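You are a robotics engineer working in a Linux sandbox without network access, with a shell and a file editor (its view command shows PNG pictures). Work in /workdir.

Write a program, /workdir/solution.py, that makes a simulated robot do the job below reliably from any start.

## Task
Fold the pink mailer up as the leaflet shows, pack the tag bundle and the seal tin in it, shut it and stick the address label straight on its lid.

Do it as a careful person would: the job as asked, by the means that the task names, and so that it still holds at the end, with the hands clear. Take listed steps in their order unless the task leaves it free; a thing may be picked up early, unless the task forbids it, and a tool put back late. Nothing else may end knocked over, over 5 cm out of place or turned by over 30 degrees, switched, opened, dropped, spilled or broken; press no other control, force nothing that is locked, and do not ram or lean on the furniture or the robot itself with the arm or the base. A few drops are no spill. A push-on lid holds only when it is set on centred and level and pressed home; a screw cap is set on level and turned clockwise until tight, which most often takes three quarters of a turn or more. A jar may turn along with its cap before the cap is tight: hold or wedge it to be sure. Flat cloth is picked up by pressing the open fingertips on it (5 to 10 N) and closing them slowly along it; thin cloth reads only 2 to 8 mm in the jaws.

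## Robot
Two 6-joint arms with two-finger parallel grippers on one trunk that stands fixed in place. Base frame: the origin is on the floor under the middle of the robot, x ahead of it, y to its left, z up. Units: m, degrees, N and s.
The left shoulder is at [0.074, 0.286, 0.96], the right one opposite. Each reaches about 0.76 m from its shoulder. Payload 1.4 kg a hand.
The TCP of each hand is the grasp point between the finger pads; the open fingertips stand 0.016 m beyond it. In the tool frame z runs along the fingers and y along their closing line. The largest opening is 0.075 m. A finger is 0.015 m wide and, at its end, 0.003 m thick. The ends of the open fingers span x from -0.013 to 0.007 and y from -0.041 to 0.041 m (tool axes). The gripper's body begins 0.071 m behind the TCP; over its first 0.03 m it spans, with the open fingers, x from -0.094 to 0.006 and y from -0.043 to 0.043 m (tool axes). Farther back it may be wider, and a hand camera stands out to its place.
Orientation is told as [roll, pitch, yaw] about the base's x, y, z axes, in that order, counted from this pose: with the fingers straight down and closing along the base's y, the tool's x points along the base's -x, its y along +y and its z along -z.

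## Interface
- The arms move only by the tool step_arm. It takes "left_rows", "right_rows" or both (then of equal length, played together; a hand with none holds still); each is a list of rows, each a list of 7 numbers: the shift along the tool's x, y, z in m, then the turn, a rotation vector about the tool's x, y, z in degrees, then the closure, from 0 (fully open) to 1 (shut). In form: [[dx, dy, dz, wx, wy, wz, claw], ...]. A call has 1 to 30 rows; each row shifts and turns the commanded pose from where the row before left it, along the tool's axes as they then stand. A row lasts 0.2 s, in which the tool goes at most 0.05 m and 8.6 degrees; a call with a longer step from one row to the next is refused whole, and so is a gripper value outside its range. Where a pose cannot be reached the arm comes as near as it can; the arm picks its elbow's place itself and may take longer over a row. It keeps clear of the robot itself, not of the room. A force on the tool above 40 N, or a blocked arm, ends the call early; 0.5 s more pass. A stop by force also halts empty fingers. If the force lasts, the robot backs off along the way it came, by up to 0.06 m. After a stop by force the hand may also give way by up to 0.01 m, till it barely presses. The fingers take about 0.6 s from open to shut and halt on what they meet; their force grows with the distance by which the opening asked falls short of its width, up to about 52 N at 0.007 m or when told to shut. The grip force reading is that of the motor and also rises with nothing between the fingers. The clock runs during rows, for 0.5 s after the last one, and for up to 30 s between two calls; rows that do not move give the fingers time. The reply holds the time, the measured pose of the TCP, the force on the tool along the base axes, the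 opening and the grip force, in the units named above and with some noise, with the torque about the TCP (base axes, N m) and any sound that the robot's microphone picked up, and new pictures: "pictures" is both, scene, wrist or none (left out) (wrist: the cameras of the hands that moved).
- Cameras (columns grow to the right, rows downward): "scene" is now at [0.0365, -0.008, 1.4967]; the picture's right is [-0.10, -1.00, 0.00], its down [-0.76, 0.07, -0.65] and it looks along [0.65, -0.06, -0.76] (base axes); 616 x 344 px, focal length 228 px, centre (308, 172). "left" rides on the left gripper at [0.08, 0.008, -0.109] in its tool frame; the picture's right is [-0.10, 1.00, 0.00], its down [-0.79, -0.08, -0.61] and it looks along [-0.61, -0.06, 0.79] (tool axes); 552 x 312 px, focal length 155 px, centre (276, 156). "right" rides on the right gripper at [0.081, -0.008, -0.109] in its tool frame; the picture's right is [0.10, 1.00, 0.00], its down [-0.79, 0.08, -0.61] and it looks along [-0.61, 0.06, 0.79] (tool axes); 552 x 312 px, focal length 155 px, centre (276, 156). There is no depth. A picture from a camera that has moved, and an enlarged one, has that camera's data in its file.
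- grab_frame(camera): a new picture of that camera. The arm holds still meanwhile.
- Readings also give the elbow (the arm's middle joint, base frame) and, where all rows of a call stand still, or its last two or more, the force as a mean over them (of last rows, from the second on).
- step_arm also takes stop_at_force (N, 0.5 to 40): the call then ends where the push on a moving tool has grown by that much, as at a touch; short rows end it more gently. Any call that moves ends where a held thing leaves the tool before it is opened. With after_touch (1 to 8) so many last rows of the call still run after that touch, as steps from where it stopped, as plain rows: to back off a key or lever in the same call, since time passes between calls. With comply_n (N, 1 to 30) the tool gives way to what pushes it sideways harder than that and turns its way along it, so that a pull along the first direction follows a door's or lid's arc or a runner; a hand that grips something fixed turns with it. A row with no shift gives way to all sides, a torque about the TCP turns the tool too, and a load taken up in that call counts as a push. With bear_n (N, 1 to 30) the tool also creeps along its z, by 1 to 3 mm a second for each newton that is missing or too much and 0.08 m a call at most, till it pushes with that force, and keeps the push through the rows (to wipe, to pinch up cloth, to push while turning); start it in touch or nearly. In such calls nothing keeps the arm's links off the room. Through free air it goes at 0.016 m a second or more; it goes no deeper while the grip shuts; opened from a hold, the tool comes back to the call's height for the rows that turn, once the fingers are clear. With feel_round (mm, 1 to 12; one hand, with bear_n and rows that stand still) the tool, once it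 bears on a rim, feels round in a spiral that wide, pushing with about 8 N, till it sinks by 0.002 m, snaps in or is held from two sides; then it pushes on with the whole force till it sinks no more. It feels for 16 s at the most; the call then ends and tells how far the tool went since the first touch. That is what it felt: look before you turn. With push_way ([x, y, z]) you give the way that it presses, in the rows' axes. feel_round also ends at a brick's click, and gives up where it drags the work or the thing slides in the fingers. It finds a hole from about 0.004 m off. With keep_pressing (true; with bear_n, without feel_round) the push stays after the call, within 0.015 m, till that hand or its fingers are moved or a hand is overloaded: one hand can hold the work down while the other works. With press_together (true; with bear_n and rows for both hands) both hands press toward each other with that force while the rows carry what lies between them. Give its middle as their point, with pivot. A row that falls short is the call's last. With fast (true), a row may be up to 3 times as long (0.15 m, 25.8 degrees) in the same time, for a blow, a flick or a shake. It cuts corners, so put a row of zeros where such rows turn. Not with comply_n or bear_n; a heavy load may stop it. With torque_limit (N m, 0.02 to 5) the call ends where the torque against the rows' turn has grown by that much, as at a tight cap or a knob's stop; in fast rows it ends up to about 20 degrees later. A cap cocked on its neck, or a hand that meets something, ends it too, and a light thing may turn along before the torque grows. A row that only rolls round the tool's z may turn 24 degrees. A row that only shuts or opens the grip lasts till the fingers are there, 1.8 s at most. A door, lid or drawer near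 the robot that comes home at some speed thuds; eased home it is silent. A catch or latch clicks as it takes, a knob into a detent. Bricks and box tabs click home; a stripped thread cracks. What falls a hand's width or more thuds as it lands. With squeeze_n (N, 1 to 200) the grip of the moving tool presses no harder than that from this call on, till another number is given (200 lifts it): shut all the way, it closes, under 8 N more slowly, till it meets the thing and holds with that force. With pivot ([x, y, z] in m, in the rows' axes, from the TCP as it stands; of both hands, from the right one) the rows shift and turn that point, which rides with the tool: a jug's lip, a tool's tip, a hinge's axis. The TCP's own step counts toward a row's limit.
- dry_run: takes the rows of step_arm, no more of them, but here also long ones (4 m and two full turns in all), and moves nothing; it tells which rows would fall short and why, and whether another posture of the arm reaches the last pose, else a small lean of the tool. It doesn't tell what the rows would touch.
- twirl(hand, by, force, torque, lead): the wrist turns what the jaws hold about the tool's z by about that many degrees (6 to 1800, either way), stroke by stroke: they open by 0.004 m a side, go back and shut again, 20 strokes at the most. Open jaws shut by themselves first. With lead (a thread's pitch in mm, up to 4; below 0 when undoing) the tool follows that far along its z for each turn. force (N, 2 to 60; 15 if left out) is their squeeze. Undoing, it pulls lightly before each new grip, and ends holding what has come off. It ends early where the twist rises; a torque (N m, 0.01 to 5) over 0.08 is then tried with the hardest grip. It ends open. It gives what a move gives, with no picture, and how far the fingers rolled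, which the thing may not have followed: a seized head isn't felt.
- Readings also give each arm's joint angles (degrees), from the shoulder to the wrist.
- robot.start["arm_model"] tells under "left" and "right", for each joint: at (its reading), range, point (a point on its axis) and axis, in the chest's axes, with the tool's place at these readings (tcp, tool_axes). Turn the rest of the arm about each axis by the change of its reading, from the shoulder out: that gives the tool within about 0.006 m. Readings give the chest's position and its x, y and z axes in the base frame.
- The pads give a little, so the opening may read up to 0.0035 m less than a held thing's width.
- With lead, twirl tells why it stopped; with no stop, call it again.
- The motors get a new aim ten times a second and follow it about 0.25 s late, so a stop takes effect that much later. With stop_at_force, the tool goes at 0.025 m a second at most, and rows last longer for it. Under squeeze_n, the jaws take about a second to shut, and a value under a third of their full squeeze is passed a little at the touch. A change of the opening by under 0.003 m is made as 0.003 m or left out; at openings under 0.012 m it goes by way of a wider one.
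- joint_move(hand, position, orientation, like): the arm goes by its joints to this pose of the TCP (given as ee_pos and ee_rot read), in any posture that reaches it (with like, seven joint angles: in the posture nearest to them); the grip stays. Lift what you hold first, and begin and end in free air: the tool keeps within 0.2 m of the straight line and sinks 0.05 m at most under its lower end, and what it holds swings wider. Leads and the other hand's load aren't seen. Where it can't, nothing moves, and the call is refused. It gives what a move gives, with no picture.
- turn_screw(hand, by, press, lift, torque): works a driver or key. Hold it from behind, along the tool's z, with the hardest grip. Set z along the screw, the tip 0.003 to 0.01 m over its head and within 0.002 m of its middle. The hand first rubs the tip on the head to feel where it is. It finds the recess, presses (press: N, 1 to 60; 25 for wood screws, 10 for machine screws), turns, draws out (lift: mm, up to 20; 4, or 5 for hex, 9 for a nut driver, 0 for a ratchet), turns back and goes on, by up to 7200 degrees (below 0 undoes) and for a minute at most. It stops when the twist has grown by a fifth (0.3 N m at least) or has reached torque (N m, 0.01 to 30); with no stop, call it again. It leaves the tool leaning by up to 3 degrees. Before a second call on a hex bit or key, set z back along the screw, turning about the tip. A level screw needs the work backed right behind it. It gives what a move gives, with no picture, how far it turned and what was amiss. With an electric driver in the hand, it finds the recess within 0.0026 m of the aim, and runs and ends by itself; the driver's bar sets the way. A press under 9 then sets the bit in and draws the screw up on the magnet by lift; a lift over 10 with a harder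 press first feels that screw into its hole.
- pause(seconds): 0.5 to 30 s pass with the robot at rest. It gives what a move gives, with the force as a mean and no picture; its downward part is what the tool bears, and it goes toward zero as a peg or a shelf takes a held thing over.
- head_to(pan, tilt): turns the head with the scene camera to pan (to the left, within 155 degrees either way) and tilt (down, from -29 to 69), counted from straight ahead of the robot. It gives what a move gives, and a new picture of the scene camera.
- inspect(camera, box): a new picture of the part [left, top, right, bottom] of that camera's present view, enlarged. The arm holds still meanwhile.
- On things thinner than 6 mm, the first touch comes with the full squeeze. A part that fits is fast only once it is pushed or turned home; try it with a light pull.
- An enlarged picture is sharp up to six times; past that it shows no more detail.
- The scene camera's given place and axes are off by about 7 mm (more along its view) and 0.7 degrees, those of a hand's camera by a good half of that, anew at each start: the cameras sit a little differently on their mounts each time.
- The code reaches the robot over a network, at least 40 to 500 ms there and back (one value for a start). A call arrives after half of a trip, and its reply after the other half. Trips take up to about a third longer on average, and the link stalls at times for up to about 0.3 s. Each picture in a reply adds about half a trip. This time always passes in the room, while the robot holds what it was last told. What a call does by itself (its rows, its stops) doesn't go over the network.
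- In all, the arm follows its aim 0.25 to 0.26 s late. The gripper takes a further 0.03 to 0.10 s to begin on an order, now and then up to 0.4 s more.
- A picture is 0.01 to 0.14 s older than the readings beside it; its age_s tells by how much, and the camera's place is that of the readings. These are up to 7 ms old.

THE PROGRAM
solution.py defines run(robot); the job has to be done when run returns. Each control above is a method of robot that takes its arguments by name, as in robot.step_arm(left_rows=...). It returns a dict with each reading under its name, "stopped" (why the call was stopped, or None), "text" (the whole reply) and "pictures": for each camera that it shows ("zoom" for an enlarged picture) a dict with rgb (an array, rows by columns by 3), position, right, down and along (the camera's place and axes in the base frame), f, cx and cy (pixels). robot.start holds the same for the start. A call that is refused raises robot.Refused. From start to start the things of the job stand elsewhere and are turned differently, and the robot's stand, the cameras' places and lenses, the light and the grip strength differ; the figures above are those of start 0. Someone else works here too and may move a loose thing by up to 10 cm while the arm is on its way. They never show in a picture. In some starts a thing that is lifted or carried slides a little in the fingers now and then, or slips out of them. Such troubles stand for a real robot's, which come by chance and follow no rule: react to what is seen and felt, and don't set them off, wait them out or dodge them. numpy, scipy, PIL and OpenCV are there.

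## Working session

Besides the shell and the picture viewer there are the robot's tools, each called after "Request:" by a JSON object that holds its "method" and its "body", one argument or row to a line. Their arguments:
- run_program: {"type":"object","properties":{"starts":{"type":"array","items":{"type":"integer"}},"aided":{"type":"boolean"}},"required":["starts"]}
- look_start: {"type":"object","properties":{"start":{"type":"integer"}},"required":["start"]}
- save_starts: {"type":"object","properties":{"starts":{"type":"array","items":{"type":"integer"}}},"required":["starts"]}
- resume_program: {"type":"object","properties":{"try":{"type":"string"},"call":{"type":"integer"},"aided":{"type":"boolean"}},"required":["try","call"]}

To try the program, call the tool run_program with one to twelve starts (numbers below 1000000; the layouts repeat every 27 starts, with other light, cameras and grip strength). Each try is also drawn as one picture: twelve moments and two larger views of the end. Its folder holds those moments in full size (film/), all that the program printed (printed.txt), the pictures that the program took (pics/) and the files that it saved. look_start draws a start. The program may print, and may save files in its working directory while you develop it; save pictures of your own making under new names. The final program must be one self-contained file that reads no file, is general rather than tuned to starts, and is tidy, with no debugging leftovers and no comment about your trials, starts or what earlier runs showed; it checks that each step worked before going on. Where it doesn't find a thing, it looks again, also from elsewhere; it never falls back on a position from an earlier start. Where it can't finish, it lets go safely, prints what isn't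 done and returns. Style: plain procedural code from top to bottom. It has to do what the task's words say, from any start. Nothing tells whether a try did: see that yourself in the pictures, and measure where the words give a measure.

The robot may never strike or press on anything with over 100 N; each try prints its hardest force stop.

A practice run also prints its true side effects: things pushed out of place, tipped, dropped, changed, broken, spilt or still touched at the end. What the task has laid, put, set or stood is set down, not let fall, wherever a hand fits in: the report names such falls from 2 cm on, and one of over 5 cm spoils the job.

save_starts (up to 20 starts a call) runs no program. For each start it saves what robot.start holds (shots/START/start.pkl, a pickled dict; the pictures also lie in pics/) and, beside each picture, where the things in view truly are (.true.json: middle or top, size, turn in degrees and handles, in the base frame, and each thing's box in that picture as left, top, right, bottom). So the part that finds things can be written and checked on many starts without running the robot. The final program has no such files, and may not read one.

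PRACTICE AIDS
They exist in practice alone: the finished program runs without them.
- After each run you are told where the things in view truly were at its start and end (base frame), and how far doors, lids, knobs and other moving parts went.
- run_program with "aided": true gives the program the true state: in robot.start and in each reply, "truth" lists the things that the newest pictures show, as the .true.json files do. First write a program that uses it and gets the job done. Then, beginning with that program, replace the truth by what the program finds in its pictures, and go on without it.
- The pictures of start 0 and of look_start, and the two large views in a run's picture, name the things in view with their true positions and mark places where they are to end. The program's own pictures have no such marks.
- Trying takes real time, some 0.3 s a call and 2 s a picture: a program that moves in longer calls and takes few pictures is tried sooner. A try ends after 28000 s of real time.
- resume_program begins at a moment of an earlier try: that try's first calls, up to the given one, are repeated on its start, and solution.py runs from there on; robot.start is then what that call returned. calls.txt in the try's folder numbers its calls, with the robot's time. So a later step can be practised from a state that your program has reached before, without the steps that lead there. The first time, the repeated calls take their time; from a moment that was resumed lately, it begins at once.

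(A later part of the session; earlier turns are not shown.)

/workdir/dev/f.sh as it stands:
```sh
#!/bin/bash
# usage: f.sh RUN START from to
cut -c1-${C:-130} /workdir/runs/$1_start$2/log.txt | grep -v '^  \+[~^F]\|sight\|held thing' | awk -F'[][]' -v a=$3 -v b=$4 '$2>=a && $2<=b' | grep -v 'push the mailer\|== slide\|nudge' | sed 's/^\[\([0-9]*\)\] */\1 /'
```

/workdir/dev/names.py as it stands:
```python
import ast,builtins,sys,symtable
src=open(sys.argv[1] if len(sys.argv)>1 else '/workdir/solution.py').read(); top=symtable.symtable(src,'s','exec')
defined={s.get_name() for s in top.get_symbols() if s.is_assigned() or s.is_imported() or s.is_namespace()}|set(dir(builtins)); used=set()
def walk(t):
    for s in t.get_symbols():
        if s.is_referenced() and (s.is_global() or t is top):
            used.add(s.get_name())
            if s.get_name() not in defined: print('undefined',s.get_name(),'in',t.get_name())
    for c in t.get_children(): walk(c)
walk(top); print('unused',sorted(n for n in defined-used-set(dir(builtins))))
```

```bash
cd /workdir; ls src dev | head -80; wc -l src/*; diff -r src /tmp/src_107 && echo same
```

```text
dev:
acts.py
acts_old.py
acts_old2.py
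b.py
bench.py
build.py
cal1.py
cal2.py
cal3.py
core.py
devtools.py
dry.py
e1.py
e10.py
e11.py
e12.py
e13.py
e14.py
e15.py
e16.py
e17.py
e18.py
e19.py
e2.py
e20.py
e21.py
e22.py
e23.py
e24.py
e25.py
e26.py
e27.py
e28.py
e29.py
e3.py
e30.py
e31.py
e32.py
e33.py
e34.py
e35.py
e36.py
e37.py
e38.py
e39.py
e4.py
e40.py
e41.py
e42.py
e43.py
e44.py
e45.py
e46.py
e47.py
e48.py
e49.py
e5.py
e6.py
e7.py
e8.py
e9.py
ears.py
ed.py
f.sh
hooks.py
lab0.py
lay.py
lib0.py
lid.py
lk.py
mont.py
names.py
o.py
off.py
pk.py
plan.py
plan_old.py
pn.py
s.sh
    37 src/a_base.py
   137 src/b_arm.py
    82 src/c_box.py
   119 src/d_see.py
    91 src/e_plan.py
    53 src/f_cal.py
   112 src/g_room.py
   227 src/h_acts.py
   357 src/i_fold.py
   193 src/j_pack.py
    73 src/k_shut.py
    87 src/l_label.py
     9 src/m_run.py
  1577 total
same
```

```bash
cd /workdir; cat src/j_pack*
```

```text
#= Packing
# Each of the goods: width, length, the height of what is seen of it, and its x in the mailer.
GOODS={'tag bundle':(0.042,0.076,0.015,-35),'seal tin':(0.05,0.05,0.017,26)}
# How far in front of the label the goods are laid out on the board.
ROW={'tag bundle':0.09,'seal tin':0.167}
def is_inside(point): return (np.abs((point-S['box']['p'])@S['box']['R'])[:2]<[0.075,0.05]).all()
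def ground(point):
    """The height of the board, the mailer's base or the desk at a place."""
    return BOARD_TOP if on_board(point) else DESK+CARD*is_inside(point)
def on_ground(point): return np.r_[point[:2],ground(point)]
def sight(name,cam,centre,half):
    """Find one of the goods in a picture, from which the label and the empty mailer are blacked out."""
    rgb=np.array(cam['rgb']); corners=placed(S['label'],block((-33,33),(-45,45),[0])); looks='packed '+name if is_inside(centre) and 'tag' in name else name
    if ((corners-cam['p'])@cam['R'][:,2]).min()>0.03: cv2.fillConvexPoly(rgb,cv2.convexHull(project(cam,corners).astype('i4')),0)
    if not is_inside(centre): rgb[silhouette(frames(S['box']),cam)>0]=0
    for reach in (half,0.02):
        thing=locate(looks,dict(cam,rgb=rgb),on_ground(centre)+GOODS[name][2]*Z,reach); centre=thing['p']
    log_sight(name,cam,thing)
    return dict(thing,p=on_ground(centre))
def note_label(cam,half):
    """Look for the label on its feeder; that it has moved is believed only on a clear sight."""
    before=S['label']; label=locate('label',cam,before['p'],half); log_sight('address label',cam,label)
    same=np.linalg.norm(label['p']-before['p'])<0.035 and abs(heading(before['R'].T@label['R']))<15; found=label['score']>(1 if same else 1.35)
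    if found: place_feeder(label)
    return found
def note_goods(name,cam):
    """Look for a thing where it was last seen, then in its place on the board, then around both."""
    places=[S['goods'][name]['p']] if name in S['goods'] else []
    for half,centre in [(half,centre) for half in (0.03,0.13) for centre in places+[placed(S['label'],-ROW[name]*Y)]]:
        thing=sight(name,cam,centre,half)
        if thing['score']>0.65: S['goods'][name]=thing; return True
    return False
def overlook(wanted):
    """Look down on the board from the right hand, until the wanted thing has been seen."""
    if is_parked('right'): note_label(snapshot(S['label']['p'],0.16),0.11)
    board=placed(S['label'],np.array([0,-0.06,-0.05]))
    for stance in viewpoints('right',board,3,14):
        travel('right',stance,0.04); cam=seen_by('right'); seen={'label':note_label(cam,0.03)}
        for name in GOODS:
            if name in S['packed']: continue
            seen[name]=note_goods(name,cam)
        if seen['label'] and seen[wanted]: return True
def seek(name):
    """Look for a thing on the board, then around it, then on the way to the mailer."""
    if overlook(name): return
    park(); board=placed(S['label'],-0.1*Y)*[1,1,0]+DESK*Z
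    for centre in (board,(board+S['box']['p'])/2,S['box']['p']):
        thing=sight(name,snapshot(centre,0.22),centre,0.18)
        if thing['score']>0.65: S['goods'][name]=thing; return
    raise RuntimeError('cannot find the '+name)
def goods_balls(name,thing):
    outline=np.pad(LOOKS[name][1][0][2],((0,0),(0,1)))
    return thinned(thick(placed(thing,np.linspace(outline,np.roll(outline,1,0),7).reshape(-1,3))+0.012*Z,0.003))
def besides(name): return np.concatenate([goods_balls(*good) for good in S['goods'].items() if good[0]!=name]+[raised(card(S['box'])),S['room']])
def tried_before(tips,axes):
    """A cost for stances like those that did not work."""
    return sum(8*(np.linalg.norm(tips-tip,axis=1)<0.03)*(axes[:,:,2]@R[:,2]>0.94) for tip,R,*_ in S['tried'])
def graspings(hand,name,thing,claw,shift):
    """Stances that take a thing by its width, this far along its length, and what they cost."""
    oblong=LOOKS[name][0]>1; yaws=[a+b for a in (0,180) for b in range(-16,17,8)] if oblong else range(0,360,15)
    choices=np.array([(yaw,slope,lean) for yaw in yaws for slope in (-10,-5,0,5,10) for lean in np.arange(-52.5,53,7.5)])
    axes=thing['R']@Rotation.from_euler('ZXY',choices,degrees=True).as_matrix()@DOWN; along=thing['R'][:,0]*np.sign(np.cos(np.radians(choices[:,:1])))
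    tips=thing['p']+shift*along+(0.003 if oblong else 0.011)*axes[:,:,2]*[1,1,0]+(0.0015-(fingertips(claw)@axes[:,2].T).min(0))[:,None]*Z
    cost=(choices[:,1]/(6 if oblong else 4))**2+(choices[:,2]/60)**2+oblong*(wrapped(choices[:,0],180)/15)**2+shortfall(-axes[:,2]@unit([-0.5,0,0.87]),0.7)/3
    fine=reachable(hand,tips,axes)>1; tips,axes,cost=tips[fine],axes[fine],(cost+tried_before(tips,axes))[fine]; things=thinned(besides(name)); things=things[np.linalg.norm(things[:,:3]-thing['p'],axis=1)<0.35]
    if fine.any(): cost+=np.max([trouble(hand,tips+up*Z,axes,claw,things,0.013) for up in (0,0.03,0.08)],0)+0.5*shortfall(gap(hand,tips,axes,claw,S['feeder']),0.025)
    # What lies under the label cannot be lifted without touching its glue.
    return tips,axes,cost+3*shortfall(cdist(goods_balls(name,thing)[:,:2],S['sticky'][:,:2]).min(),0.016)
def berth(name):
    """How the thing is to lie in the mailer: at its usual x, or else where there is room."""
    width,_,_,usual=GOODS[name]; taken=np.concatenate([NOTHING]+[goods_balls(other,S['goods'][other]) for other in S['packed']])
    places=[spot(S['box'],'base',x,0,0.75) for x in [side*(usual+more) for more in range(0,23,3) for side in (1,-1)]]
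    return dict(p=max(places,key=lambda place:min(cdist([place[:2]],taken[:,:2]).min(initial=1),width/2+0.009)),R=S['box']['R']@turn(Z,90))
def holds(name):
    """The hands, each with the places along a thing's length at which it may take it."""
    return [(hand,shift) for hand in HANDS for shift in ((-0.016,0,0.016) if LOOKS[name][0]>1 else (0,))]
def awkwardness(name,thing): return min(graspings(hand,name,thing,closure(GOODS[name][0]+0.016),shift)[2].min(initial=99) for hand,shift in holds(name))
def plan_transfer(name,goals):
    """The hand and the stances that take a thing to one of these goals, nearly level."""
    width,length,*_=GOODS[name]; claw=closure(width+0.016); options=[]
    for hand,shift in holds(name):
        picks=graspings(hand,name,S['goods'][name],claw,shift)
        for goal in goals if len(picks[2]) else ():
            ends=graspings(hand,name,goal,closure(width+0.007),shift); slant=cdist(picks[1][:,2],ends[1][:,2]); cost=2*picks[2][:,None]+ends[2]+(slant*length/0.01)**2+abs(shift)*60
            if not cost.size: continue
            i,j=np.unravel_index(cost.argmin(),cost.shape); placing=ends[0][j]+slant[i,j]*(length/2+abs(shift))*Z,ends[1][j],1
            options.append((cost[i,j],(transfer,hand,(picks[0][i],picks[1][i],claw),placing,goal)))
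    return cheapest(options)
def open_places(name):
    """A few roomy places on the desk, near the right arm, where a thing can be gripped afresh."""
    points=grid((0.45,-0.2),0.21,0.03,DESK).reshape(-1,3); things=besides(name); room=np.minimum(cdist(points[:,:2],things[:,:2]).min(1),space(planar(points))+0.05)
    cost=shortfall(room,0.14)+shortfall(inside_edge(points),0.13)+10*np.abs(np.abs(planar(points-shoulder('right')))-0.47); chosen=[]
    for point in points[np.argsort(cost)[:30]]:
        if all(np.linalg.norm(point-other)>0.08 for other in chosen): chosen.append(point)
    return [dict(p=point,R=turn(Z,np.degrees(np.angle(planar(point-shoulder('right'))))+yaw)) for point in chosen[:3] for yaw in (0,-50,50)[:3 if LOOKS[name][0]>1 else 1]]
def shunned(name): return thinned(np.r_[besides(name),thick(S['sticky'],0.009)])
def hoverings(tips,axes):
    """Places over a stance from which to come down: straight above it, or farther and farther back."""
    return [tips+0.055*way/np.linalg.norm(way,axis=-1,keepdims=True) for way in [Z-share*axes[...,2] for share in (0,1,3)]]
def plan_shove(name):
    """The hand and stances that push a thing by its side, or drag it by its top, to where it is easier to take."""
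    thing=S['goods'][name]; things=shunned(name); low=things[things[:,2]<BOARD_TOP+0.03,:2]; own=goods_balls(name,thing); oblong=LOOKS[name][0]>1; options=[]
    for ahead in [thing['R']@turn(Z,angle)[:,0] for angle in range(0,360,45)]:
        half=((own[:,:3]-thing['p'])@ahead).max(); square=np.abs(ahead@thing['R']).max()>0.9
        for length in (0.03,0.06,0.13):
            goal=dict(thing,p=on_ground(thing['p']+length*ahead)); swept=np.concatenate([own[:,:2]+far*ahead[:2] for far in (length/2,length)])
            if cdist(swept,low).min()<min(0.015,cdist(own[:,:2],low).min()-0.003) or inside_edge(goal['p'])<0.07: continue
            behind=[on_ground(thing['p']+(max(far,0)-half-0.012)*ahead)+(min(far,0)+0.012)*ahead+0.005*Z for far in np.linspace(-0.018,length-0.004,7)]
            ways=[(behind,own,0)] if square or not oblong else []
            leads=[lead for lead in np.outer((0,-0.019,0.019),thing['R'][:,0]) if oblong and lead@ahead>-0.001]
            ways+=[([on_ground(thing['p']+far*ahead)+lead+0.017*Z for far in np.linspace(0,length,7)],NOTHING,4) for lead in leads]
            cost,stances=cheapest([plan_slide(hand,*way,things) for hand in HANDS for way in ways])
            if cost<32: options.append((max(cost,3*cost-22)+2*awkwardness(name,goal)+30*length+4,(shove,*stances,goal)))
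    return cheapest(options)
def plan_slide(hand,path,beside,force,things):
    """The shut fingertips' way along a path, coming down beside some things and bearing down with force."""
    lowest=(CORNERS@STANCES[:,2].T).min(0); tips=np.array(path)[:,None]-lowest[:,None]*Z
    # Only steep fingers meet a top with their pads, which grip it.
    steep=(STANCES[:,2,2]<-0.75)&((np.r_[FINGER[6:9],FINGER[6:9]*[1,-1,1]]@STANCES[:,2].T).min(0)>lowest+0.01)
    fine=(reachable(hand,np.r_[tips,tips[:1]+0.025*Z],STANCES)>3).all(0)&(steep|(not force)); tips,axes=tips[:,fine],STANCES[fine]
    if not fine.any(): return np.inf,None
    above=np.min([trouble(hand,row,axes,1,things,0.016) for row in hoverings(tips[0],axes)],0)
    cost=np.max([above]+[trouble(hand,row,axes,1,things,0.016) for row in (tips[0]+0.022*Z,*tips[::3],tips[-1]+0.05*Z)],0)+1+axes[:,2,2]
    cost+=3*shortfall(gap(hand,tips[0],axes,1,beside+[0,0,0.005,0]),0.009)+tried_before(tips[0],axes)/2; k=cost.argmin()
    return cost[k],(hand,[(tip,axes[k],1,-force*Z) for tip in tips[:,k]])
def plan_step(name):
    """The next thing to do: pack the thing, set it down where it can be gripped afresh, or push it."""
    cost,plan=plan_transfer(name,[berth(name)]); log('direct %.1f'%cost)
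    if cost>22: more,relay=plan_transfer(name,open_places(name)); cost,plan=cheapest([(cost,plan),(more+6,relay)]); log('relay %.1f'%more)
    if cost>30:
        more,push=plan_shove(name); log('shove %.1f now %.1f'%(more,2*awkwardness(name,S['goods'][name])))
        if more<2*awkwardness(name,S['goods'][name]): return push
    return affordable((cost,plan),'pack the '+name,90)
def land(hand,name,stance,force):
    """Set the hand down at a thing as its own camera sees it; how far off the stance that is, or None if it was moved."""
    above=cheapest([(trouble(hand,tip,*stance[1:3],shunned(name),0.016)+k,tip) for k,tip in enumerate(hoverings(*stance[:2]))])[1]
    def arrive(): park(OTHER[hand]); travel(hand,(above,*stance[1:3])); settle(hand,2)
    def touch(off):
        start=(stance[0]+off,*stance[1:3]); go(hand,lifted_by(start,0.023)); settle(hand)
        return off+Z*touch_down(hand,start,force)
    arrive(); cam=seen_by(hand); before=S['goods'][name]; thing=sight(name,cam,before['p'],0.12); seen=thing['score']>0.75
    # The label may hide the thing from here, and a flat view tells its distance poorly.
    off=(thing['p']-before['p'])*seen; ray=unit(before['p']-cam['p']); sideways=(off-ray*(off@ray))*[1,1,0]
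    if np.linalg.norm(off)>0.03 or np.linalg.norm(sideways)>0.018:
        S['goods'][name]=thing; seek(name); seen=False; sideways=np.zeros(3)
        if np.linalg.norm(S['goods'][name]['p']-before['p'])>0.012: return None
        arrive()
    S['tried'].append(stance); first=touch(sideways)
    # The touch tells how high the camera truly was, and so how far off the thing lies.
    more=seen*(off-sideways+ray*first[2]/ray[2])*[1,1,0]; far=np.linalg.norm(more); log('land',sideways*1000,more*1000)
    if far<0.005 or first[2]>0.008: return first
    go(hand,lifted_by((stance[0]+first,*stance[1:3]),0.02))
    return touch(first+more*min(1,0.02/far)+Z*max(0,-0.012-first[2]))
def shove(name,hand,way,goal):
    push=way[0][3]; ahead=unit((way[-1][0]-way[0][0])*[1,1,0]); before=S['goods'][name]['p']
    off=land(hand,name,way[0],-push[2]) if push.any() else land(hand,name,lifted_by(way[0],-0.005),2)
    if off is None: return
    log_peek(); way=[(tip+off,R,1,push-0.4*push[2]*ahead) for tip,R,*_ in way]
    follow(hand,way+way[-1:]*3,3,push.any()); log_lag(hand,'shove'); log_peek(); tip,R,*_=way[-1]
    go(hand,[(tip-0.008*ahead*(not push.any())+height*Z,R,1) for height in (0.004,0.05)]); S['goods'][name]=goal; seek(name)
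    if np.linalg.norm(S['goods'][name]['p']-before)>0.02: S['tried'].pop()
def check_load(hand,name):
    log('load',name,opening(hand))
    if opening(hand)<0.004: S[hand]['load']=None
    if not -0.012<opening(hand)-GOODS[name][0]<0.008: raise RuntimeError('the %s is not in the jaws'%name)
def transfer(name,hand,picking,placing,goal):
    tip,R,claw=picking; off=land(hand,name,picking,3); ajar=closure(GOODS[name][0]+0.007)
    if off is None: return
    if off[2]>0.008: raise RuntimeError('a finger came down on something')
    S[hand]['load']=picking=(tip+np.minimum(off,[1,1,0]),R,claw); go(hand,(None,None,1,-2*Z),hold=8,squeeze_n=25); check_load(hand,name); S['tried'].pop(); log_peek()
    go(hand,[(*picking[:2],1),lifted_by(picking,0.08,1)],step=0.015); check_load(hand,name); check_mailer()
    travel(hand,lifted_by(placing,0.09),0.05); go(hand,lifted_by(placing,0.07)); settle(hand,2); check_load(hand,name)
    if is_inside(goal['p']) and LOOKS[name][0]>1:
        # A long thing is slid toward the back wall, to leave room at the front for the tuck flap.
        go(hand,lifted_by(placing,0.016),step=0.01); aside=0.014*S['box']['R'][:,1]; placing=(placing[0]+aside,*placing[1:]); goal=dict(goal,p=goal['p']+aside)
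        go(hand,lifted_by(placing,0.012),step=0.01)
    if touch_down(hand,placing,2,0.01)>0.019: raise RuntimeError('the %s met something'%name)
    log_peek(); go(hand,(None,None,ajar),hold=3); S[hand]['load']=None; S['goods'][name]=goal
    go(hand,lifted_by(placing,0.08,ajar),step=0.015,squeeze_n=200)
    return is_inside(goal['p'])
def pack(name):
    for other in list(S['packed']): is_packed(other)
    seek(name)
    for _ in range(8):
        action,*plan=plan_step(name)
        if action(name,*plan): return
    raise RuntimeError('the %s could not be lined up'%name)
def is_packed(name):
    box=S['box']; thing=sight(name,snapshot(box['p'],0.12),box['p'],0.06)
    if thing['score']>0.5 and is_inside(thing['p']): S['goods'][name]=thing; S['packed'].add(name)
    return name in S['packed']
def pack_up():
    for name in GOODS: step(name[:3],insist,'pack the '+name,lambda:is_packed(name),at_home,pack,name)
```

```bash
cd /workdir; cat src/l_label* src/m_run*; grep -n "more" src/i_fold.py | cut -c1-220
```

```text
#= The label
# Pinches of the label's free end: the side they come from, their lean in the label's plane, their roll.
PINCHES=np.array([(side,lean,roll) for side in (-90,-65,-40,-20,0,20,40,65,90) for lean in range(-30,31,10) for roll in (1,-1) if abs(side)==90 or not lean])
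def pinch_poses(label,tilt):
    """Fingertips and tool axes of all pinches, with the fingers this far from straight down."""
    side,lean,roll=PINCHES.T; places=np.c_[np.interp(side,[-90,-40,40,90],[-19,-13,13,19]),np.interp(abs(side),[0,40,90],[-32,-33,-36])-abs(lean)/7,0*side]/1000
    axes=Rotation.from_euler('ZXY',np.c_[side,0*side+tilt,lean],degrees=True).as_matrix()@DOWN
    return placed(label,places),label['R']@axes*np.c_[roll,roll,abs(roll)][:,None]
def pinch_costs(hand,tips,axes,claw,things):
    ends=(tips,tips-0.04*axes[:,:,2],tips+0.08*Z)
    return np.max([trouble(hand,end,axes,claw,things,0.006)+shortfall(gap(hand,end,axes,claw,things,False),0.02) for end in ends],0)
def takings(hand):
    """For each pinch, what it costs to take the label off the feeder, and the stance."""
    things=np.r_[S['fixed'],S['feeder'],thick(placed(S['label'],block(range(-48,49,6),[-24],[-4])),0.001)]; options=[]
    for tilt in (75,65,55,45):
        tips,axes=pinch_poses(S['label'],tilt); costs=pinch_costs(hand,tips,axes,0.55,things)+((75-tilt)/15)**2+abs(PINCHES[:,1])/15+abs(PINCHES[:,0])/90+5*(abs(PINCHES[:,0])==40)
        options.append([(cost,(tip,R,0.55)) for cost,tip,R in zip(costs,tips,axes)])
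    return [cheapest(column) for column in zip(*options)]
def label_place(box,yaw=0): return dict(p=spot(box,'base',20,0,58),R=box['R']@turn(Z,yaw))
def layings(hand,box):
    """For each pinch, what it costs to lay the label on the lid, the stance, and the label's place."""
    finger=FINGER[:12]; things=thinned(S['room']); options=[]
    for yaw,tilt in [(yaw,tilt) for yaw in (0,180) for tilt in (72,64,56,48)]:
        place=label_place(box,yaw); tips,axes=pinch_poses(place,tilt); height=0.001-(np.r_[finger,finger*[1,-1,1]]@axes[:,2].T).min(0); tips=tips+height[:,None]*Z
        costs=pinch_costs(hand,tips,axes,1,things)+((72-tilt)/12)**2+(height/0.005)**2
        options.append([(cost,((tip,R,1),place)) for cost,tip,R in zip(costs,tips,axes)])
    return [cheapest(column) for column in zip(*options)]
def plan_label(box,taken):
    return cheapest([(a[0]+b[0],(hand,k,a[1])) for hand in HANDS for k,(a,b) in enumerate(zip(taken[hand],layings(hand,box)))])
def present_lid(taken):
    """Push the shut mailer round, if the hand that can take the label cannot lay it where it stands."""
    box=S['box']; now=plan_label(box,taken)[0]; options=[]
    for x,y,swing in [(x,y,swing) for x,y in ((0.39,0.11),(0.4,0.07),(0.44,0.11)) for swing in range(-60,61,20)] if now>6 else ():
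        state=station(x,y,heading(box['R'])+swing); shift=np.abs(state['p']-box['p'])@[70,15,0]; options.append((plan_label(state,taken)[0]+abs(swing)/25+shift,state))
    cost,state=cheapest(options); log('label here %.1f there %.1f'%(now,cost),state and (state['p'],heading(state['R'])))
    if cost+2<now:
        goal=planar(state['p']),planar(state['R'][:,0]),(0.02,0.02,0.12)
        insist('turn the lid toward the label',lambda:off_goal(goal)[0]<1.2 or plan_label(S['box'],taken)[0]<cost,nudge,goal,tries=8)
def take_label(hand,stance):
    """Pinch the label's free end and peel it off the feeder."""
    before=S['label']['p']; travel(hand,lifted_by(drawn_back(stance,0.04),0.06)); settle(hand)
    cam=seen_by(hand); seen=locate('label',cam,before,0.06); log_sight('address label',cam,seen)
    # This view is too flat to tell the distance, but it tells how the hand lies across it.
    ray=unit(before-cam['p']); off=seen['p']-before; sideways=off-ray*(off@ray); log('label off',off*1000,sideways*1000)
    if seen['score']<0.7 or np.linalg.norm(off)>0.045 or np.linalg.norm(sideways)>0.022: raise RuntimeError('the label was not where it had been seen')
    stance=(stance[0]+0.8*sideways,*stance[1:]); go(hand,[drawn_back(stance,far) for far in (0.04,0.025)]); settle(hand,2)
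    go(hand,stance,step=0.005); log_lag(hand,'pinch'); go(hand,(None,None,1),hold=4); log('opening',opening(hand))
    log_picture(snapshot(before,0.09),'pinch')
    if opening(hand)>0.0015: raise RuntimeError('the jaws caught the feeder')
    S[hand]['load']=stance; go(hand,[lifted_by(stance,height,1) for height in (0.03,0.1)],step=0.006); travel(hand,parked(hand),0.08)
    left=locate('label',snapshot(before,0.13),before,0.02); log('left',left['score'],left['p']-before)
    if left['score']>1.25 and np.linalg.norm(left['p']-before)<0.015: S[hand]['load']=None; raise RuntimeError('the label stayed on the feeder')
def laying(stance,place):
    """The way down on which the label's drooping far end, once it touches, stays where it belongs."""
    tip,R,_=stance; far=(placed(place,0.04*Y)-tip)*[1,1,0]; length=np.linalg.norm(far); droop=length*min(0.8,abs(R[2,2])+0.1)
    return [(tip+height*Z+far*(1-np.sqrt(1-(min(height,droop)/length)**2)),R,1) for height in (0.09,droop+0.015,*np.linspace(droop,0,5))]
def lay_label(hand,pinch):
    """Lay the label on the lid; the other hand pins it down while the fingers draw off its glue."""
    other=OTHER[hand]; look(); stance,place=affordable(layings(hand,S['box'])[pinch],'lay the label',40); way=laying(stance,place); tip,R,_=stance
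    points=placed(place,block([0],(10,20,0,28),[0])); options=[]
    for rank,end in enumerate(((0.035,0.06),(0.045,0.03),(0.035,0.018))):
        leaving=[(tip-back*R[:,2]+up*Z,R,0.88) for back,up in ((0.024,0.008),end)]; cost,pinning=plan_press(other,points,np.r_[sweep(hand,[stance,*leaving]),S['room']])
        options.append((cost+worst(hand,leaving,S['room'])+rank/2,(leaving,pinning)))
    leaving,pinning=affordable(cheapest(options),'pin the label down',40)
    travel(hand,way[0],0.08); go(hand,way[1]); settle(hand,2)
    log_label('held'); go(hand,way[2:],step=0.005,hold=1); log_lag(hand,'lay'); log_label('laid'); S[hand]['load']=None
    hold(other,pinning,6,0.015); go(hand,(tip+0.002*Z,R,0.88),hold=3)
    go(hand,leaving,step=0.005); park(hand); go(other,[pinning,lifted_by(pinning,0.04)])
def stick_label():
    if not overlook('label'): raise RuntimeError('the label was not on the feeder')
    park(); taken={hand:takings(hand) for hand in HANDS}; present_lid(taken)
    hand,pinch,stance=affordable(plan_label(S['box'],taken),'take the label',40); log('pinch',hand,PINCHES[pinch],stance[1][:,2]); take_label(hand,stance); lay_label(hand,pinch)
def label_on_lid():
    place=label_place(S['box']); cam=snapshot(place['p'],0.12); label=locate('stuck label',cam,place['p'],0.04); log_sight('address label',cam,label)
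    return label if label['score']>0.6 else None
def press_label():
    """Press the label on all over, from its middle outward."""
    label=label_on_lid(); points=sorted(placed(label,block((-20,0,20),(-33,-11,11,33),[0])),key=lambda point:np.linalg.norm(point-label['p']))
    hand,(tip,R,_)=affordable(cheapest([(cost,(hand,stance)) for hand in HANDS for cost,stance in [plan_press(hand,[label['p']],S['room'],(0,18))]]),'press the label on')
    stances=[(point+tip-label['p'],R,1) for point in points]; hover(hand,stances[0],0.015)
    dabs=((0.01,0),(0.01,0),(0.004,0),(0,0),(0,2),(0,4),(0,6),(0,6),(0,6),(0,3),(0,0),(0.01,0))
    go(hand,[(*lifted_by(stance,height),-force*Z) for stance in stances for height,force in dabs],step=0.012); back_off(hand); park()
def label_up():
    step('label',insist,'stick the label on',label_on_lid,stick_label); step('press',press_label); look('lid'); label=label_on_lid()
    if not label or S['box']['lid']<83: raise RuntimeError('the mailer did not stay shut and labelled')
    askew=abs(wrapped(heading(label['R'])-heading(S['box']['R']),180)); log('askew',askew); log_label('end')
    if askew>6: print('The label is %.0f degrees askew.'%askew)
#= The job
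def run(robot):
    stages={'find the things':get_ready,'raise the front and back':raise_walls,'fold the ears in':fold_ears,'close the sides':close_sides,'pack the mailer':pack_up,'shut it':shut_up,'stick the label on':label_up}; begin(robot)
    for what in list(stages):
        for _ in range(2):
            if succeeds(what,stages[what]): del stages[what]; break
            let_go()
        else: print('Not done: %s.'%', '.join(stages)); return
    print('The mailer is folded, packed, shut and labelled.')
90:        more,pushing=cheapest([plan_stroke(hand,points,room) for hand in HANDS])
91:        if more<4: options.append((cost+more,(i,pushing)))
101:    fits=[fit(make,[0,0,0,rough+more],[0.01,0.01,4,8],(16,12,8,5,3))[0] for more in (-4,0,4)]; x=max(fits,key=lambda x:likeness(*make(x)))
181:    look('back',others=[tipped(flat,top+more,back=top+more) for more in (-8,8)],tilt=5)
213:    more=in_turn(name,(0,4,-4,7)); spots=[(name,s*(x+more),y) for x,y in {'wing':[(114,158),(111,152)],'back':[(120,75),(114,80)],'front':[(120,-85),(114,-85)]}[name.split()[1]]]
239:        more,plan=plan_push(hand,'lid',spots,states,[0,0.1,0.16,0.16,0.16],1,-1,sweep(other,[gripping(upright,grip)])); options.append((cost+more+6*S[hand]['leans'],(hand,other,grip,plan)))
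264:# Ways to lock a side, tried in turn: the force on the rim, a tighter pinch in mm, an inward push, more lean.
268:    force,tighter,inward,more=knack; way=[]
270:    stations+=[(lean+more,ajar,depth,-inward,down) for lean,ajar,depth,down in ((-4,28,48,1),(-4,14,49,0),(-4,0,50,0),(3,7,50,0),(8,7,50,0),(8,0,50,2),(0,0,50,2))]
```

```bash
cd /workdir; C=170 dev/f.sh 107 156 364 640 | grep -v "^ *$" | cut -c1-170 | head -120
```

```text
364 look (400 196 -90 t0) 0.67 T(415 192 751 -91 t0)  lid -8 LG 17
364 #### tag  t=944 real=1852
365 == pack the tag bundle
365 == move the mailer into place
365 move the mailer cost 0.0
369 grip left front [-0.025 -0.088  0.   ] opening 0.0014
375 poor look 0.64 T(410 139 751 -87 t0)  lid -8 LG 17/20
376 look (392 143 -86 t0) 0.76 T(410 139 751 -87 t0)  lid -8/-3 LG 17
380 direct 109.7
380 relay inf
380 shove 84.0 now 98.9
389 touch right -9
389 land [-0. -0.  0.] [ 0.  0. -0.]
393 stopped: stopped in row 4 (right hand): the force on the tool passed its limit at 68 N (the reading
393 STOP []
393 SNAG pack the tag bundle : the arms were stopped: stopped in row 4 (right hand): the force on the tool passed its limit at 68 N (the readings are from after the sto
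401 poor look 0.64 T(410 139 751 -87 t0)  lid -8 LG 17
402 look (392 143 -86 t0) 0.75 T(410 139 751 -87 t0)  lid -8/-3 LG 17
403 == pack the tag bundle
407 direct 107.9
407 relay inf
407 shove 94.8 now 97.1
417 touch left 3
417 land [-0.  0.  0.] [-0. -0.  0.]
422 shove left lag [-1  0 -1] push 4.4
427 direct 88.5
427 relay inf
427 shove 31.8 now 83.8
433 !! reach left [ 0.629 -0.043  0.803] -5.637760728846786 0.053381541003122944
435 !! reach left [ 0.629 -0.043  0.78 ] -3.761372380564998 0.05269556157958829
435 !! reach left [ 0.629 -0.043  0.78 ] -3.761372380564998 0.05269556157958829
435 !! reach left [ 0.629 -0.043  0.78 ] -3.761372380564998 0.05269556157958829
435 !! reach left [ 0.629 -0.043  0.78 ] -3.761372380564998 0.05269556157958829
435 !! reach left [ 0.629 -0.043  0.78 ] -3.761372380564998 0.05269556157958829
436 stopped: stopped in row 1 (left hand): the force on the tool passed its limit at 40 N (the readings
436 STOP []
436 SNAG pack the tag bundle : the arms were stopped: stopped in row 1 (left hand): the force on the tool passed its limit at 40 N (the readings are from after the stop
436 !! reach left [ 0.627 -0.04   0.809] -0.7216497043508907 0.062149442851219115
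444 poor look 0.64 T(406 146 751 -85 t0)  lid -9 LG 17
445 look (388 150 -84 t0) 0.75 T(406 146 751 -85 t0)  lid -9/-3 LG 17/20
446 == pack the tag bundle
450 direct 108.3
450 relay inf
450 shove 49.1 now 97.4
459 touch right -5
459 land [-1.235 -1.292 -0.   ] [ 1.945  1.797 -0.   ]
464 shove right lag [19 10  9] push 4.7
468 direct 32.3
468 relay 114.8
468 shove 11.3 now 25.0
477 touch left 4
477 land [12.25  -5.071  0.   ] [ 0.347 -3.67   0.   ]
482 shove left lag [-4  8 17] push 6.1
491 direct 23.2
491 relay 54.1
491 pack the tag bundle cost 23.2
500 touch left -1
500 land [12.813  4.052  0.   ] [  9.672 -10.694  -0.   ]
501 !! reach left [0.638 0.013 0.788] -6.4421859800279035 0.05263555168098651
503 !! reach left [0.638 0.013 0.765] -4.764030303730871 0.04399604533359547
503 !! reach left [0.638 0.013 0.765] -4.764030303730871 0.04399604533359547
503 !! reach left [0.638 0.013 0.765] -4.764030303730871 0.04399604533359547
503 !! reach left [0.638 0.013 0.765] -4.764030303730871 0.04399604533359547
503 !! reach left [0.638 0.013 0.765] -4.764030303730871 0.04399604533359547
504 touch left 48
504 SNAG pack the tag bundle : a finger came down on something
504 !! reach left [0.638 0.013 0.765] -4.764030303730871 0.04399604533359547
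505 stopped: stopped in row 2 (left hand): the force on the tool passed its limit at 41 N (the readings
505 STOP []
505 SNAG let go : the arms were stopped: stopped in row 2 (left hand): the force on the tool passed its limit at 41 N (the readings are from after the stop); the comman
513 poor look 0.60 T(405 146 751 -86 t0)  lid -4 tuck -18/0 LG 17/28
514 look (391 151 -85 t0) 0.60 T(405 146 751 -86 t0)  lid -4 tuck -18/0 LG 17/28
515 == pack the tag bundle
523 direct 31.9
523 relay 47.8
523 shove 9.4 now 27.1
533 touch left -2
533 land [13.423 11.014  0.   ] [10.857  4.518 -0.   ]
534 !! reach left [0.628 0.034 0.8  ] -1.2696892934411785 0.06277767705504686
537 stopped: stopped in row 2 (left hand): the force on the tool passed its limit at 40 N (the readings
537 STOP []
537 SNAG pack the tag bundle : the arms were stopped: stopped in row 2 (left hand): the force on the tool passed its limit at 40 N (the readings are from after the stop
537 !! reach left [0.605 0.047 0.758] -0.8875752376163337 0.0593203440904316
545 poor look 0.59 T(405 146 751 -86 t0)  lid -3 tuck -19/0 LG 17/28
546 look (388 150 -85 t0) 0.70 T(405 146 751 -86 t0)  lid -3/1 tuck -19/0 LG 17/29
547 SNAG pack the mailer : could not pack the tag bundle
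547 #### tag  t=1295 real=2319
548 == pack the tag bundle
556 direct 19.1
556 pack the tag bundle cost 19.1
565 touch left 3
565 land [13.974 -4.744  0.   ] [ 6.194 -7.039  0.   ]
569 touch left 1
570 load tag bundle 0.0422
570 !! reach left [0.641 0.035 0.835] -5.04555968236291 0.0586792419720887
571 load tag bundle 0.0415
572 poor look 0.57 T(405 147 751 -86 t0)  lid -3 RG -5/0 LG ?/29
572 look (391 151 -85 t0) 0.57 T(405 147 751 -86 t0)  lid -3 RG -5/0 LG ?/29
572 route 254
577 load tag bundle 0.0415
580 touch left -3
584 poor look 0.63 T(399 147 751 -84 t0)  lid -5 tuck -18/-13 LG 17/23
585 look (385 151 -83 t0) 0.63 T(399 147 751 -84 t0)  lid -5 tuck -18/-13 LG 17/23
586 #### sea  t=1372 real=2438
587 == pack the seal tin
592 direct 175.9
592 relay 172.4
592 shove 237.1 now 168.9
592 pack the seal tin cost 175.9
592 SNAG pack the seal tin : found no room to pack the seal tin
597 poor look 0.63 T(399 147 751 -84 t0)  lid -5 tuck -18/-14 LG 17/23
598 look (385 151 -83 t0) 0.63 T(399 147 751 -84 t0)  lid -5 tuck -18/-14 LG 17/23
599 == pack the seal tin
604 direct 164.0
604 relay 160.5
604 shove 235.8 now 157.0
604 pack the seal tin cost 164.0
604 SNAG pack the seal tin : found no room to pack the seal tin
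609 poor look 0.63 T(399 147 751 -84 t0)  lid -5 tuck -18/-12 LG 17/25
610 look (385 151 -83 t0) 0.63 T(399 147 751 -84 t0)  lid -5 tuck -18/-12 LG 17/25
```

```bash
cd /workdir; cat src/a_base.py; sed -n 205,225p src/i_fold.py; for d in runs/106_* runs/107_*; do [ -f $d/printed.txt ] && grep -h "== fold the .*\(wing\|ear\|back\|front\)" $d/printed.txt | sed 's/^[0-9]* == //' | sort | uniq -c | awk -v d=$d '$1>1{printf "%s: %s\n", d, $0}'; done
```

```text
"""Fold the pink mailer, pack it, shut it and label it.

The mailer is modelled as hinged panels. After every step the model is fitted
to a picture of the head camera, and the step is repeated if it did not work.

Lengths are in m and angles in degrees. Places on the mailer are in mm, in the
axes of the flat blank: x to its right, y from the front wall to the lid.
A stance is (fingertip, tool axes, closure) and may add the force to push with.
"""
import re
import cv2
import numpy as np
from scipy.ndimage import distance_transform_edt,map_coordinates
from scipy.optimize import least_squares
from scipy.spatial.distance import cdist
from scipy.spatial.transform import Rotation
X,Y,Z=np.eye(3)
DESK=0.750
# All that is known of the robot, the mailer and the room.
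S={}
#= Geometry
def turn(axis,degrees):
    angle=np.radians(degrees); x,y,z=axis; cross=np.array([[0,-z,y],[z,0,-x],[-y,x,0.]])
    return np.eye(3)+np.sin(angle)*cross+(1-np.cos(angle))*cross@cross
def rotation(vector): return Rotation.from_rotvec(np.radians(vector)).as_matrix()
def rotation_vector(R): return Rotation.from_matrix(R).as_rotvec(degrees=True)
def heading(R): return np.degrees(np.arctan2(R[1,0],R[0,0]))
def wrapped(angle,period=360): return (angle+period/2)%period-period/2
def unit(vector): return np.asarray(vector,float)/np.linalg.norm(vector)
def ramp(value,low,high): return np.clip((value-low)/(high-low),0,1)
def between(a,b,share):
    """The pose that lies this share of the way from pose a to pose b."""
    return a[0]+share*(b[0]-a[0]),a[1]@rotation(share*rotation_vector(a[1].T@b[1]))
def sample(image,uv): return map_coordinates(image,[uv[...,1],uv[...,0]],order=1,cval=0.)
def thick(points,radius=0.):
    """Points as balls: rows of x, y, z and radius."""
    return np.concatenate([points,np.broadcast_to(radius,points.shape[:-1])[...,None]],-1)
def fold_front_ear(name):
    box=S['box']; hand=name.split()[0]; s=-SIDE[hand]; other=OTHER[hand]; held=dict(box,front=80); near=raised(card(box,branch('back')))
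    grip,plan=plan_pair(hand,held,name,[(name,s*120,-85)],142,lambda things:plan_grip(other,[s*20,-s*25,-s*40],[held,dict(box,front=90)],np.r_[things,near]))
    grip_wall(other,grip); carry(other,[held],9); enter(hand,plan); bend(hand,plan); S['box'][name]=86; park(hand)
    release(other); S['box']['front']=max(box['front'],55)
def fold_flap(name):
    """Hold the tray, whose walls stand firm by now, and bend an ear or a wing over."""
    box=S['box']; hand=name.split()[0]; s=-SIDE[hand]; other=OTHER[hand]; top=151+5*(box[name]>80) if 'wing' in name else 146
    more=in_turn(name,(0,4,-4,7)); spots=[(name,s*(x+more),y) for x,y in {'wing':[(114,158),(111,152)],'back':[(120,75),(114,80)],'front':[(120,-85),(114,-85)]}[name.split()[1]]]
    def holder(things):
        things=np.r_[things,raised(card(box,branch('lid')))]
        return cheapest([plan_grip(other,[-s*20,-s*35],[box],things,(0,15,25,35)),plan_side_grip(other,[box],things)])
    grip,plan=plan_pair(hand,box,name,spots,top,holder)
    grip_wall(other,grip); carry(other,[box],9); enter(hand,plan); bend(hand,plan); S['box'][name]=90; park(hand); release(other)
def set_ear(hand,end):
    name='%s %s ear'%(hand,end); action=fold_flap if S['locked'] else fold_back_ear if end=='back' else fold_front_ear
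    set_flap(name,58,80,action,[name])
def plan_ear_grip(hand,upright,things):
    """A grip on a back ear by which the back wall can be kept upright."""
    name=hand+' back ear'; box=S['box']; near=np.r_[raised(card(box,all_but(name))),S['room']]; things=thinned(things); options=[]
    for lean,roll in [(lean,roll) for lean in (25,32,39,46,53) for roll in (90,-90)]:
```

Request:
{"method": "look_start", "body": {
  "start": 156
}}

```text
t: 0.0
left_ee_pos: [0.2992, 0.1459, 1.0172]
left_ee_rot: [-0.7, -0.2, -0.3]
left_ft_force: [0.5, 0.5, 0.3]
left_torque: [0.0, -0.02, 0.0]
left_finger_gap: 0.0751
left_grasp_force: 0.1
left_joint angles: [28.3, 11.1, 0.0, 83.8, 84.5, 89.4, 28.0]
left_elbow: [0.123, 0.2659, 1.219]
right_ee_pos: [0.2819, -0.4358, 1.0072]
right_ee_rot: [-0.9, 0.2, -0.1]
right_ft_force: [0.5, 0.1, -0.4]
right_torque: [-0.02, -0.01, 0.01]
right_finger_gap: 0.0751
right_grasp_force: 0.0
right_joint angles: [-26.5, 5.8, 0.0, 92.4, 81.6, 90.9, -26.4]
right_elbow: [0.1019, -0.3209, 1.223]
chest position: [0.0001, 0.0002, 0.96]
chest axes: [[1.0, -0.0002, 0.0], [0.0002, 1.0, 0.0], [0.0, 0.0, 1.0]]
head pan, tilt: [1.1, 55.6]
pictures: runs/108_start156/pics/000_scene.png, runs/108_start156/pics/000_right.png, runs/108_start156/pics/000_left.png
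```

View /workdir/runs/108_start156/pics/000_scene.png

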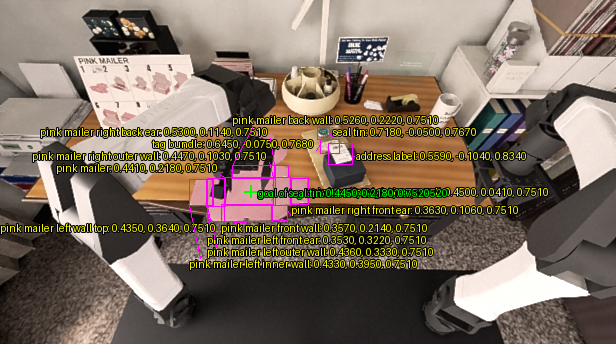

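```bash
cd /workdir; ls runs/107_start154 | grep -v "^v" | head -30; for d in runs/106_* runs/107_*; do f=$d/log.txt; [ -f $f ] || f=$d/printed.txt; grep -h "== " $f | sed 's/^[0-9]* == //' | sort | uniq -c | awk -v d=$d '$1>1{printf "%s:%s\n", d, $0}' | grep -i "wing\|ear"; done; cat dev/f.sh
```

```text
calls.txt
film
film.png
log.txt
look071.pkl
look076.pkl
look088.pkl
look100.pkl
look112.pkl
look177.pkl
look182.pkl
look194.pkl
look212.pkl
look229.pkl
look245.pkl
look253.pkl
look263.pkl
look280.pkl
look299.pkl
look318.pkl
look340.pkl
look358.pkl
look368.pkl
look387.pkl
look403.pkl
look435.pkl
look451.pkl
look475.pkl
look487.pkl
look511.pkl
#!/bin/bash
# usage: f.sh RUN START from to
cut -c1-${C:-130} /workdir/runs/$1_start$2/log.txt | grep -v '^  \+[~^F]\|sight\|held thing' | awk -F'[][]' -v a=$3 -v b=$4 '$2>=a && $2<=b' | grep -v 'push the mailer\|== slide\|nudge' | sed 's/^\[\([0-9]*\)\] */\1 /'
```

```bash
cd /workdir; for d in runs/105_* runs/106_* runs/107_*; do grep -h "== " $d/log.txt | sed 's/^\[[0-9]*\] *== //' | sort | uniq -c | awk -v d=$d '$1>1{printf "%s:%s\n", d, $0}' | grep -i "wing\|ear"; done; python3 dev/tidy.py /workdir/final.py; python3 dev/names.py final.py; wc final.py; grep -n "log\|step(" final.py | head; grep -n "print" final.py
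```

```text
runs/105_start141:      2 fold the right wing
runs/105_start145:      3 fold the right wing
runs/105_start157:      3 slide the blank nearer
runs/106_start135:      2 fold the left wing
runs/106_start136:      3 slide the blank nearer
runs/106_start139:      3 fold the right wing
runs/106_start140:      6 fold the left wing
runs/106_start140:      2 fold the right wing
runs/106_start142:      5 fold the left wing
runs/106_start142:      4 fold the right wing
runs/106_start143:      3 fold the right wing
runs/106_start144:      8 fold the right front ear
runs/107_start148:      2 fold the right back ear
runs/107_start154:      3 fold the left wing
runs/107_start154:      3 slide the blank nearer
runs/107_start159:      2 fold the left wing
runs/107_start161:      3 fold the right wing
4349 lines; 0 too long
unused ['_', 'panel_points', 'run']
  4348  19658 152200 final.py
581:    edges = (lines(np.log(light + 15), 0.045) + lines(pink, 0.15)) * near
582:    robot = cv2.morphologyEx(
1476:    clutter = cv2.morphologyEx((~bare).astype('u1'), cv2.MORPH_OPEN, np.ones((4, 4))) > 0
1559:    pink = cv2.morphologyEx(
3685:def plan_step(name):
3817:        action, *plan = plan_step(name)
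1634:        print('While trying to %s: %s.' % (what, snag))
2271:def footprint():
2281:    point, outward, solid = footprint()
2335:    return misplacement(planar(S['box']['p']), planar(S['box']['R'][:, 0]), goal, footprint()[0])
4322:        print('The label is %.0f degrees askew.' % askew)
4346:            print('Not done: %s.' % ', '.join(stages))
4348:    print('The mailer is folded, packed, shut and labelled.')
```

```bash
cd /workdir; cp final.py solution.py; cp final.py /tmp/final_A.py; python3 -c "import ast;ast.parse(open('solution.py').read())"; sed -n 1,60p solution.py
```

```text
"""Fold the pink mailer, pack it, shut it and label it.

The mailer is modelled as hinged panels. After every step the model is fitted
to a picture of the head camera, and the step is repeated if it did not work.

Lengths are in m and angles in degrees. Places on the mailer are in mm, in the
axes of the flat blank: x to its right, y from the front wall to the lid.
A stance is (fingertip, tool axes, closure) and may add the force to push with.
"""

import re

import cv2
import numpy as np
from scipy.ndimage import distance_transform_edt, map_coordinates
from scipy.optimize import least_squares
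from scipy.spatial.distance import cdist
from scipy.spatial.transform import Rotation

X, Y, Z = np.eye(3)
DESK = 0.75

# All that is known of the robot, the mailer and the room.
S = {}


# Geometry -----------------------------------------------------------------------------------------


def turn(axis, degrees):
    angle = np.radians(degrees)
    x, y, z = axis
    cross = np.array([[0, -z, y], [z, 0, -x], [-y, x, 0.0]])
    return np.eye(3) + np.sin(angle) * cross + (1 - np.cos(angle)) * cross @ cross


def rotation(vector):
    return Rotation.from_rotvec(np.radians(vector)).as_matrix()


def rotation_vector(R):
    return Rotation.from_matrix(R).as_rotvec(degrees=True)


def heading(R):
    return np.degrees(np.arctan2(R[1, 0], R[0, 0]))


def wrapped(angle, period=360):
    return (angle + period / 2) % period - period / 2


def unit(vector):
    return np.asarray(vector, float) / np.linalg.norm(vector)


def ramp(value, low, high):
    return np.clip((value - low) / (high - low), 0, 1)
```

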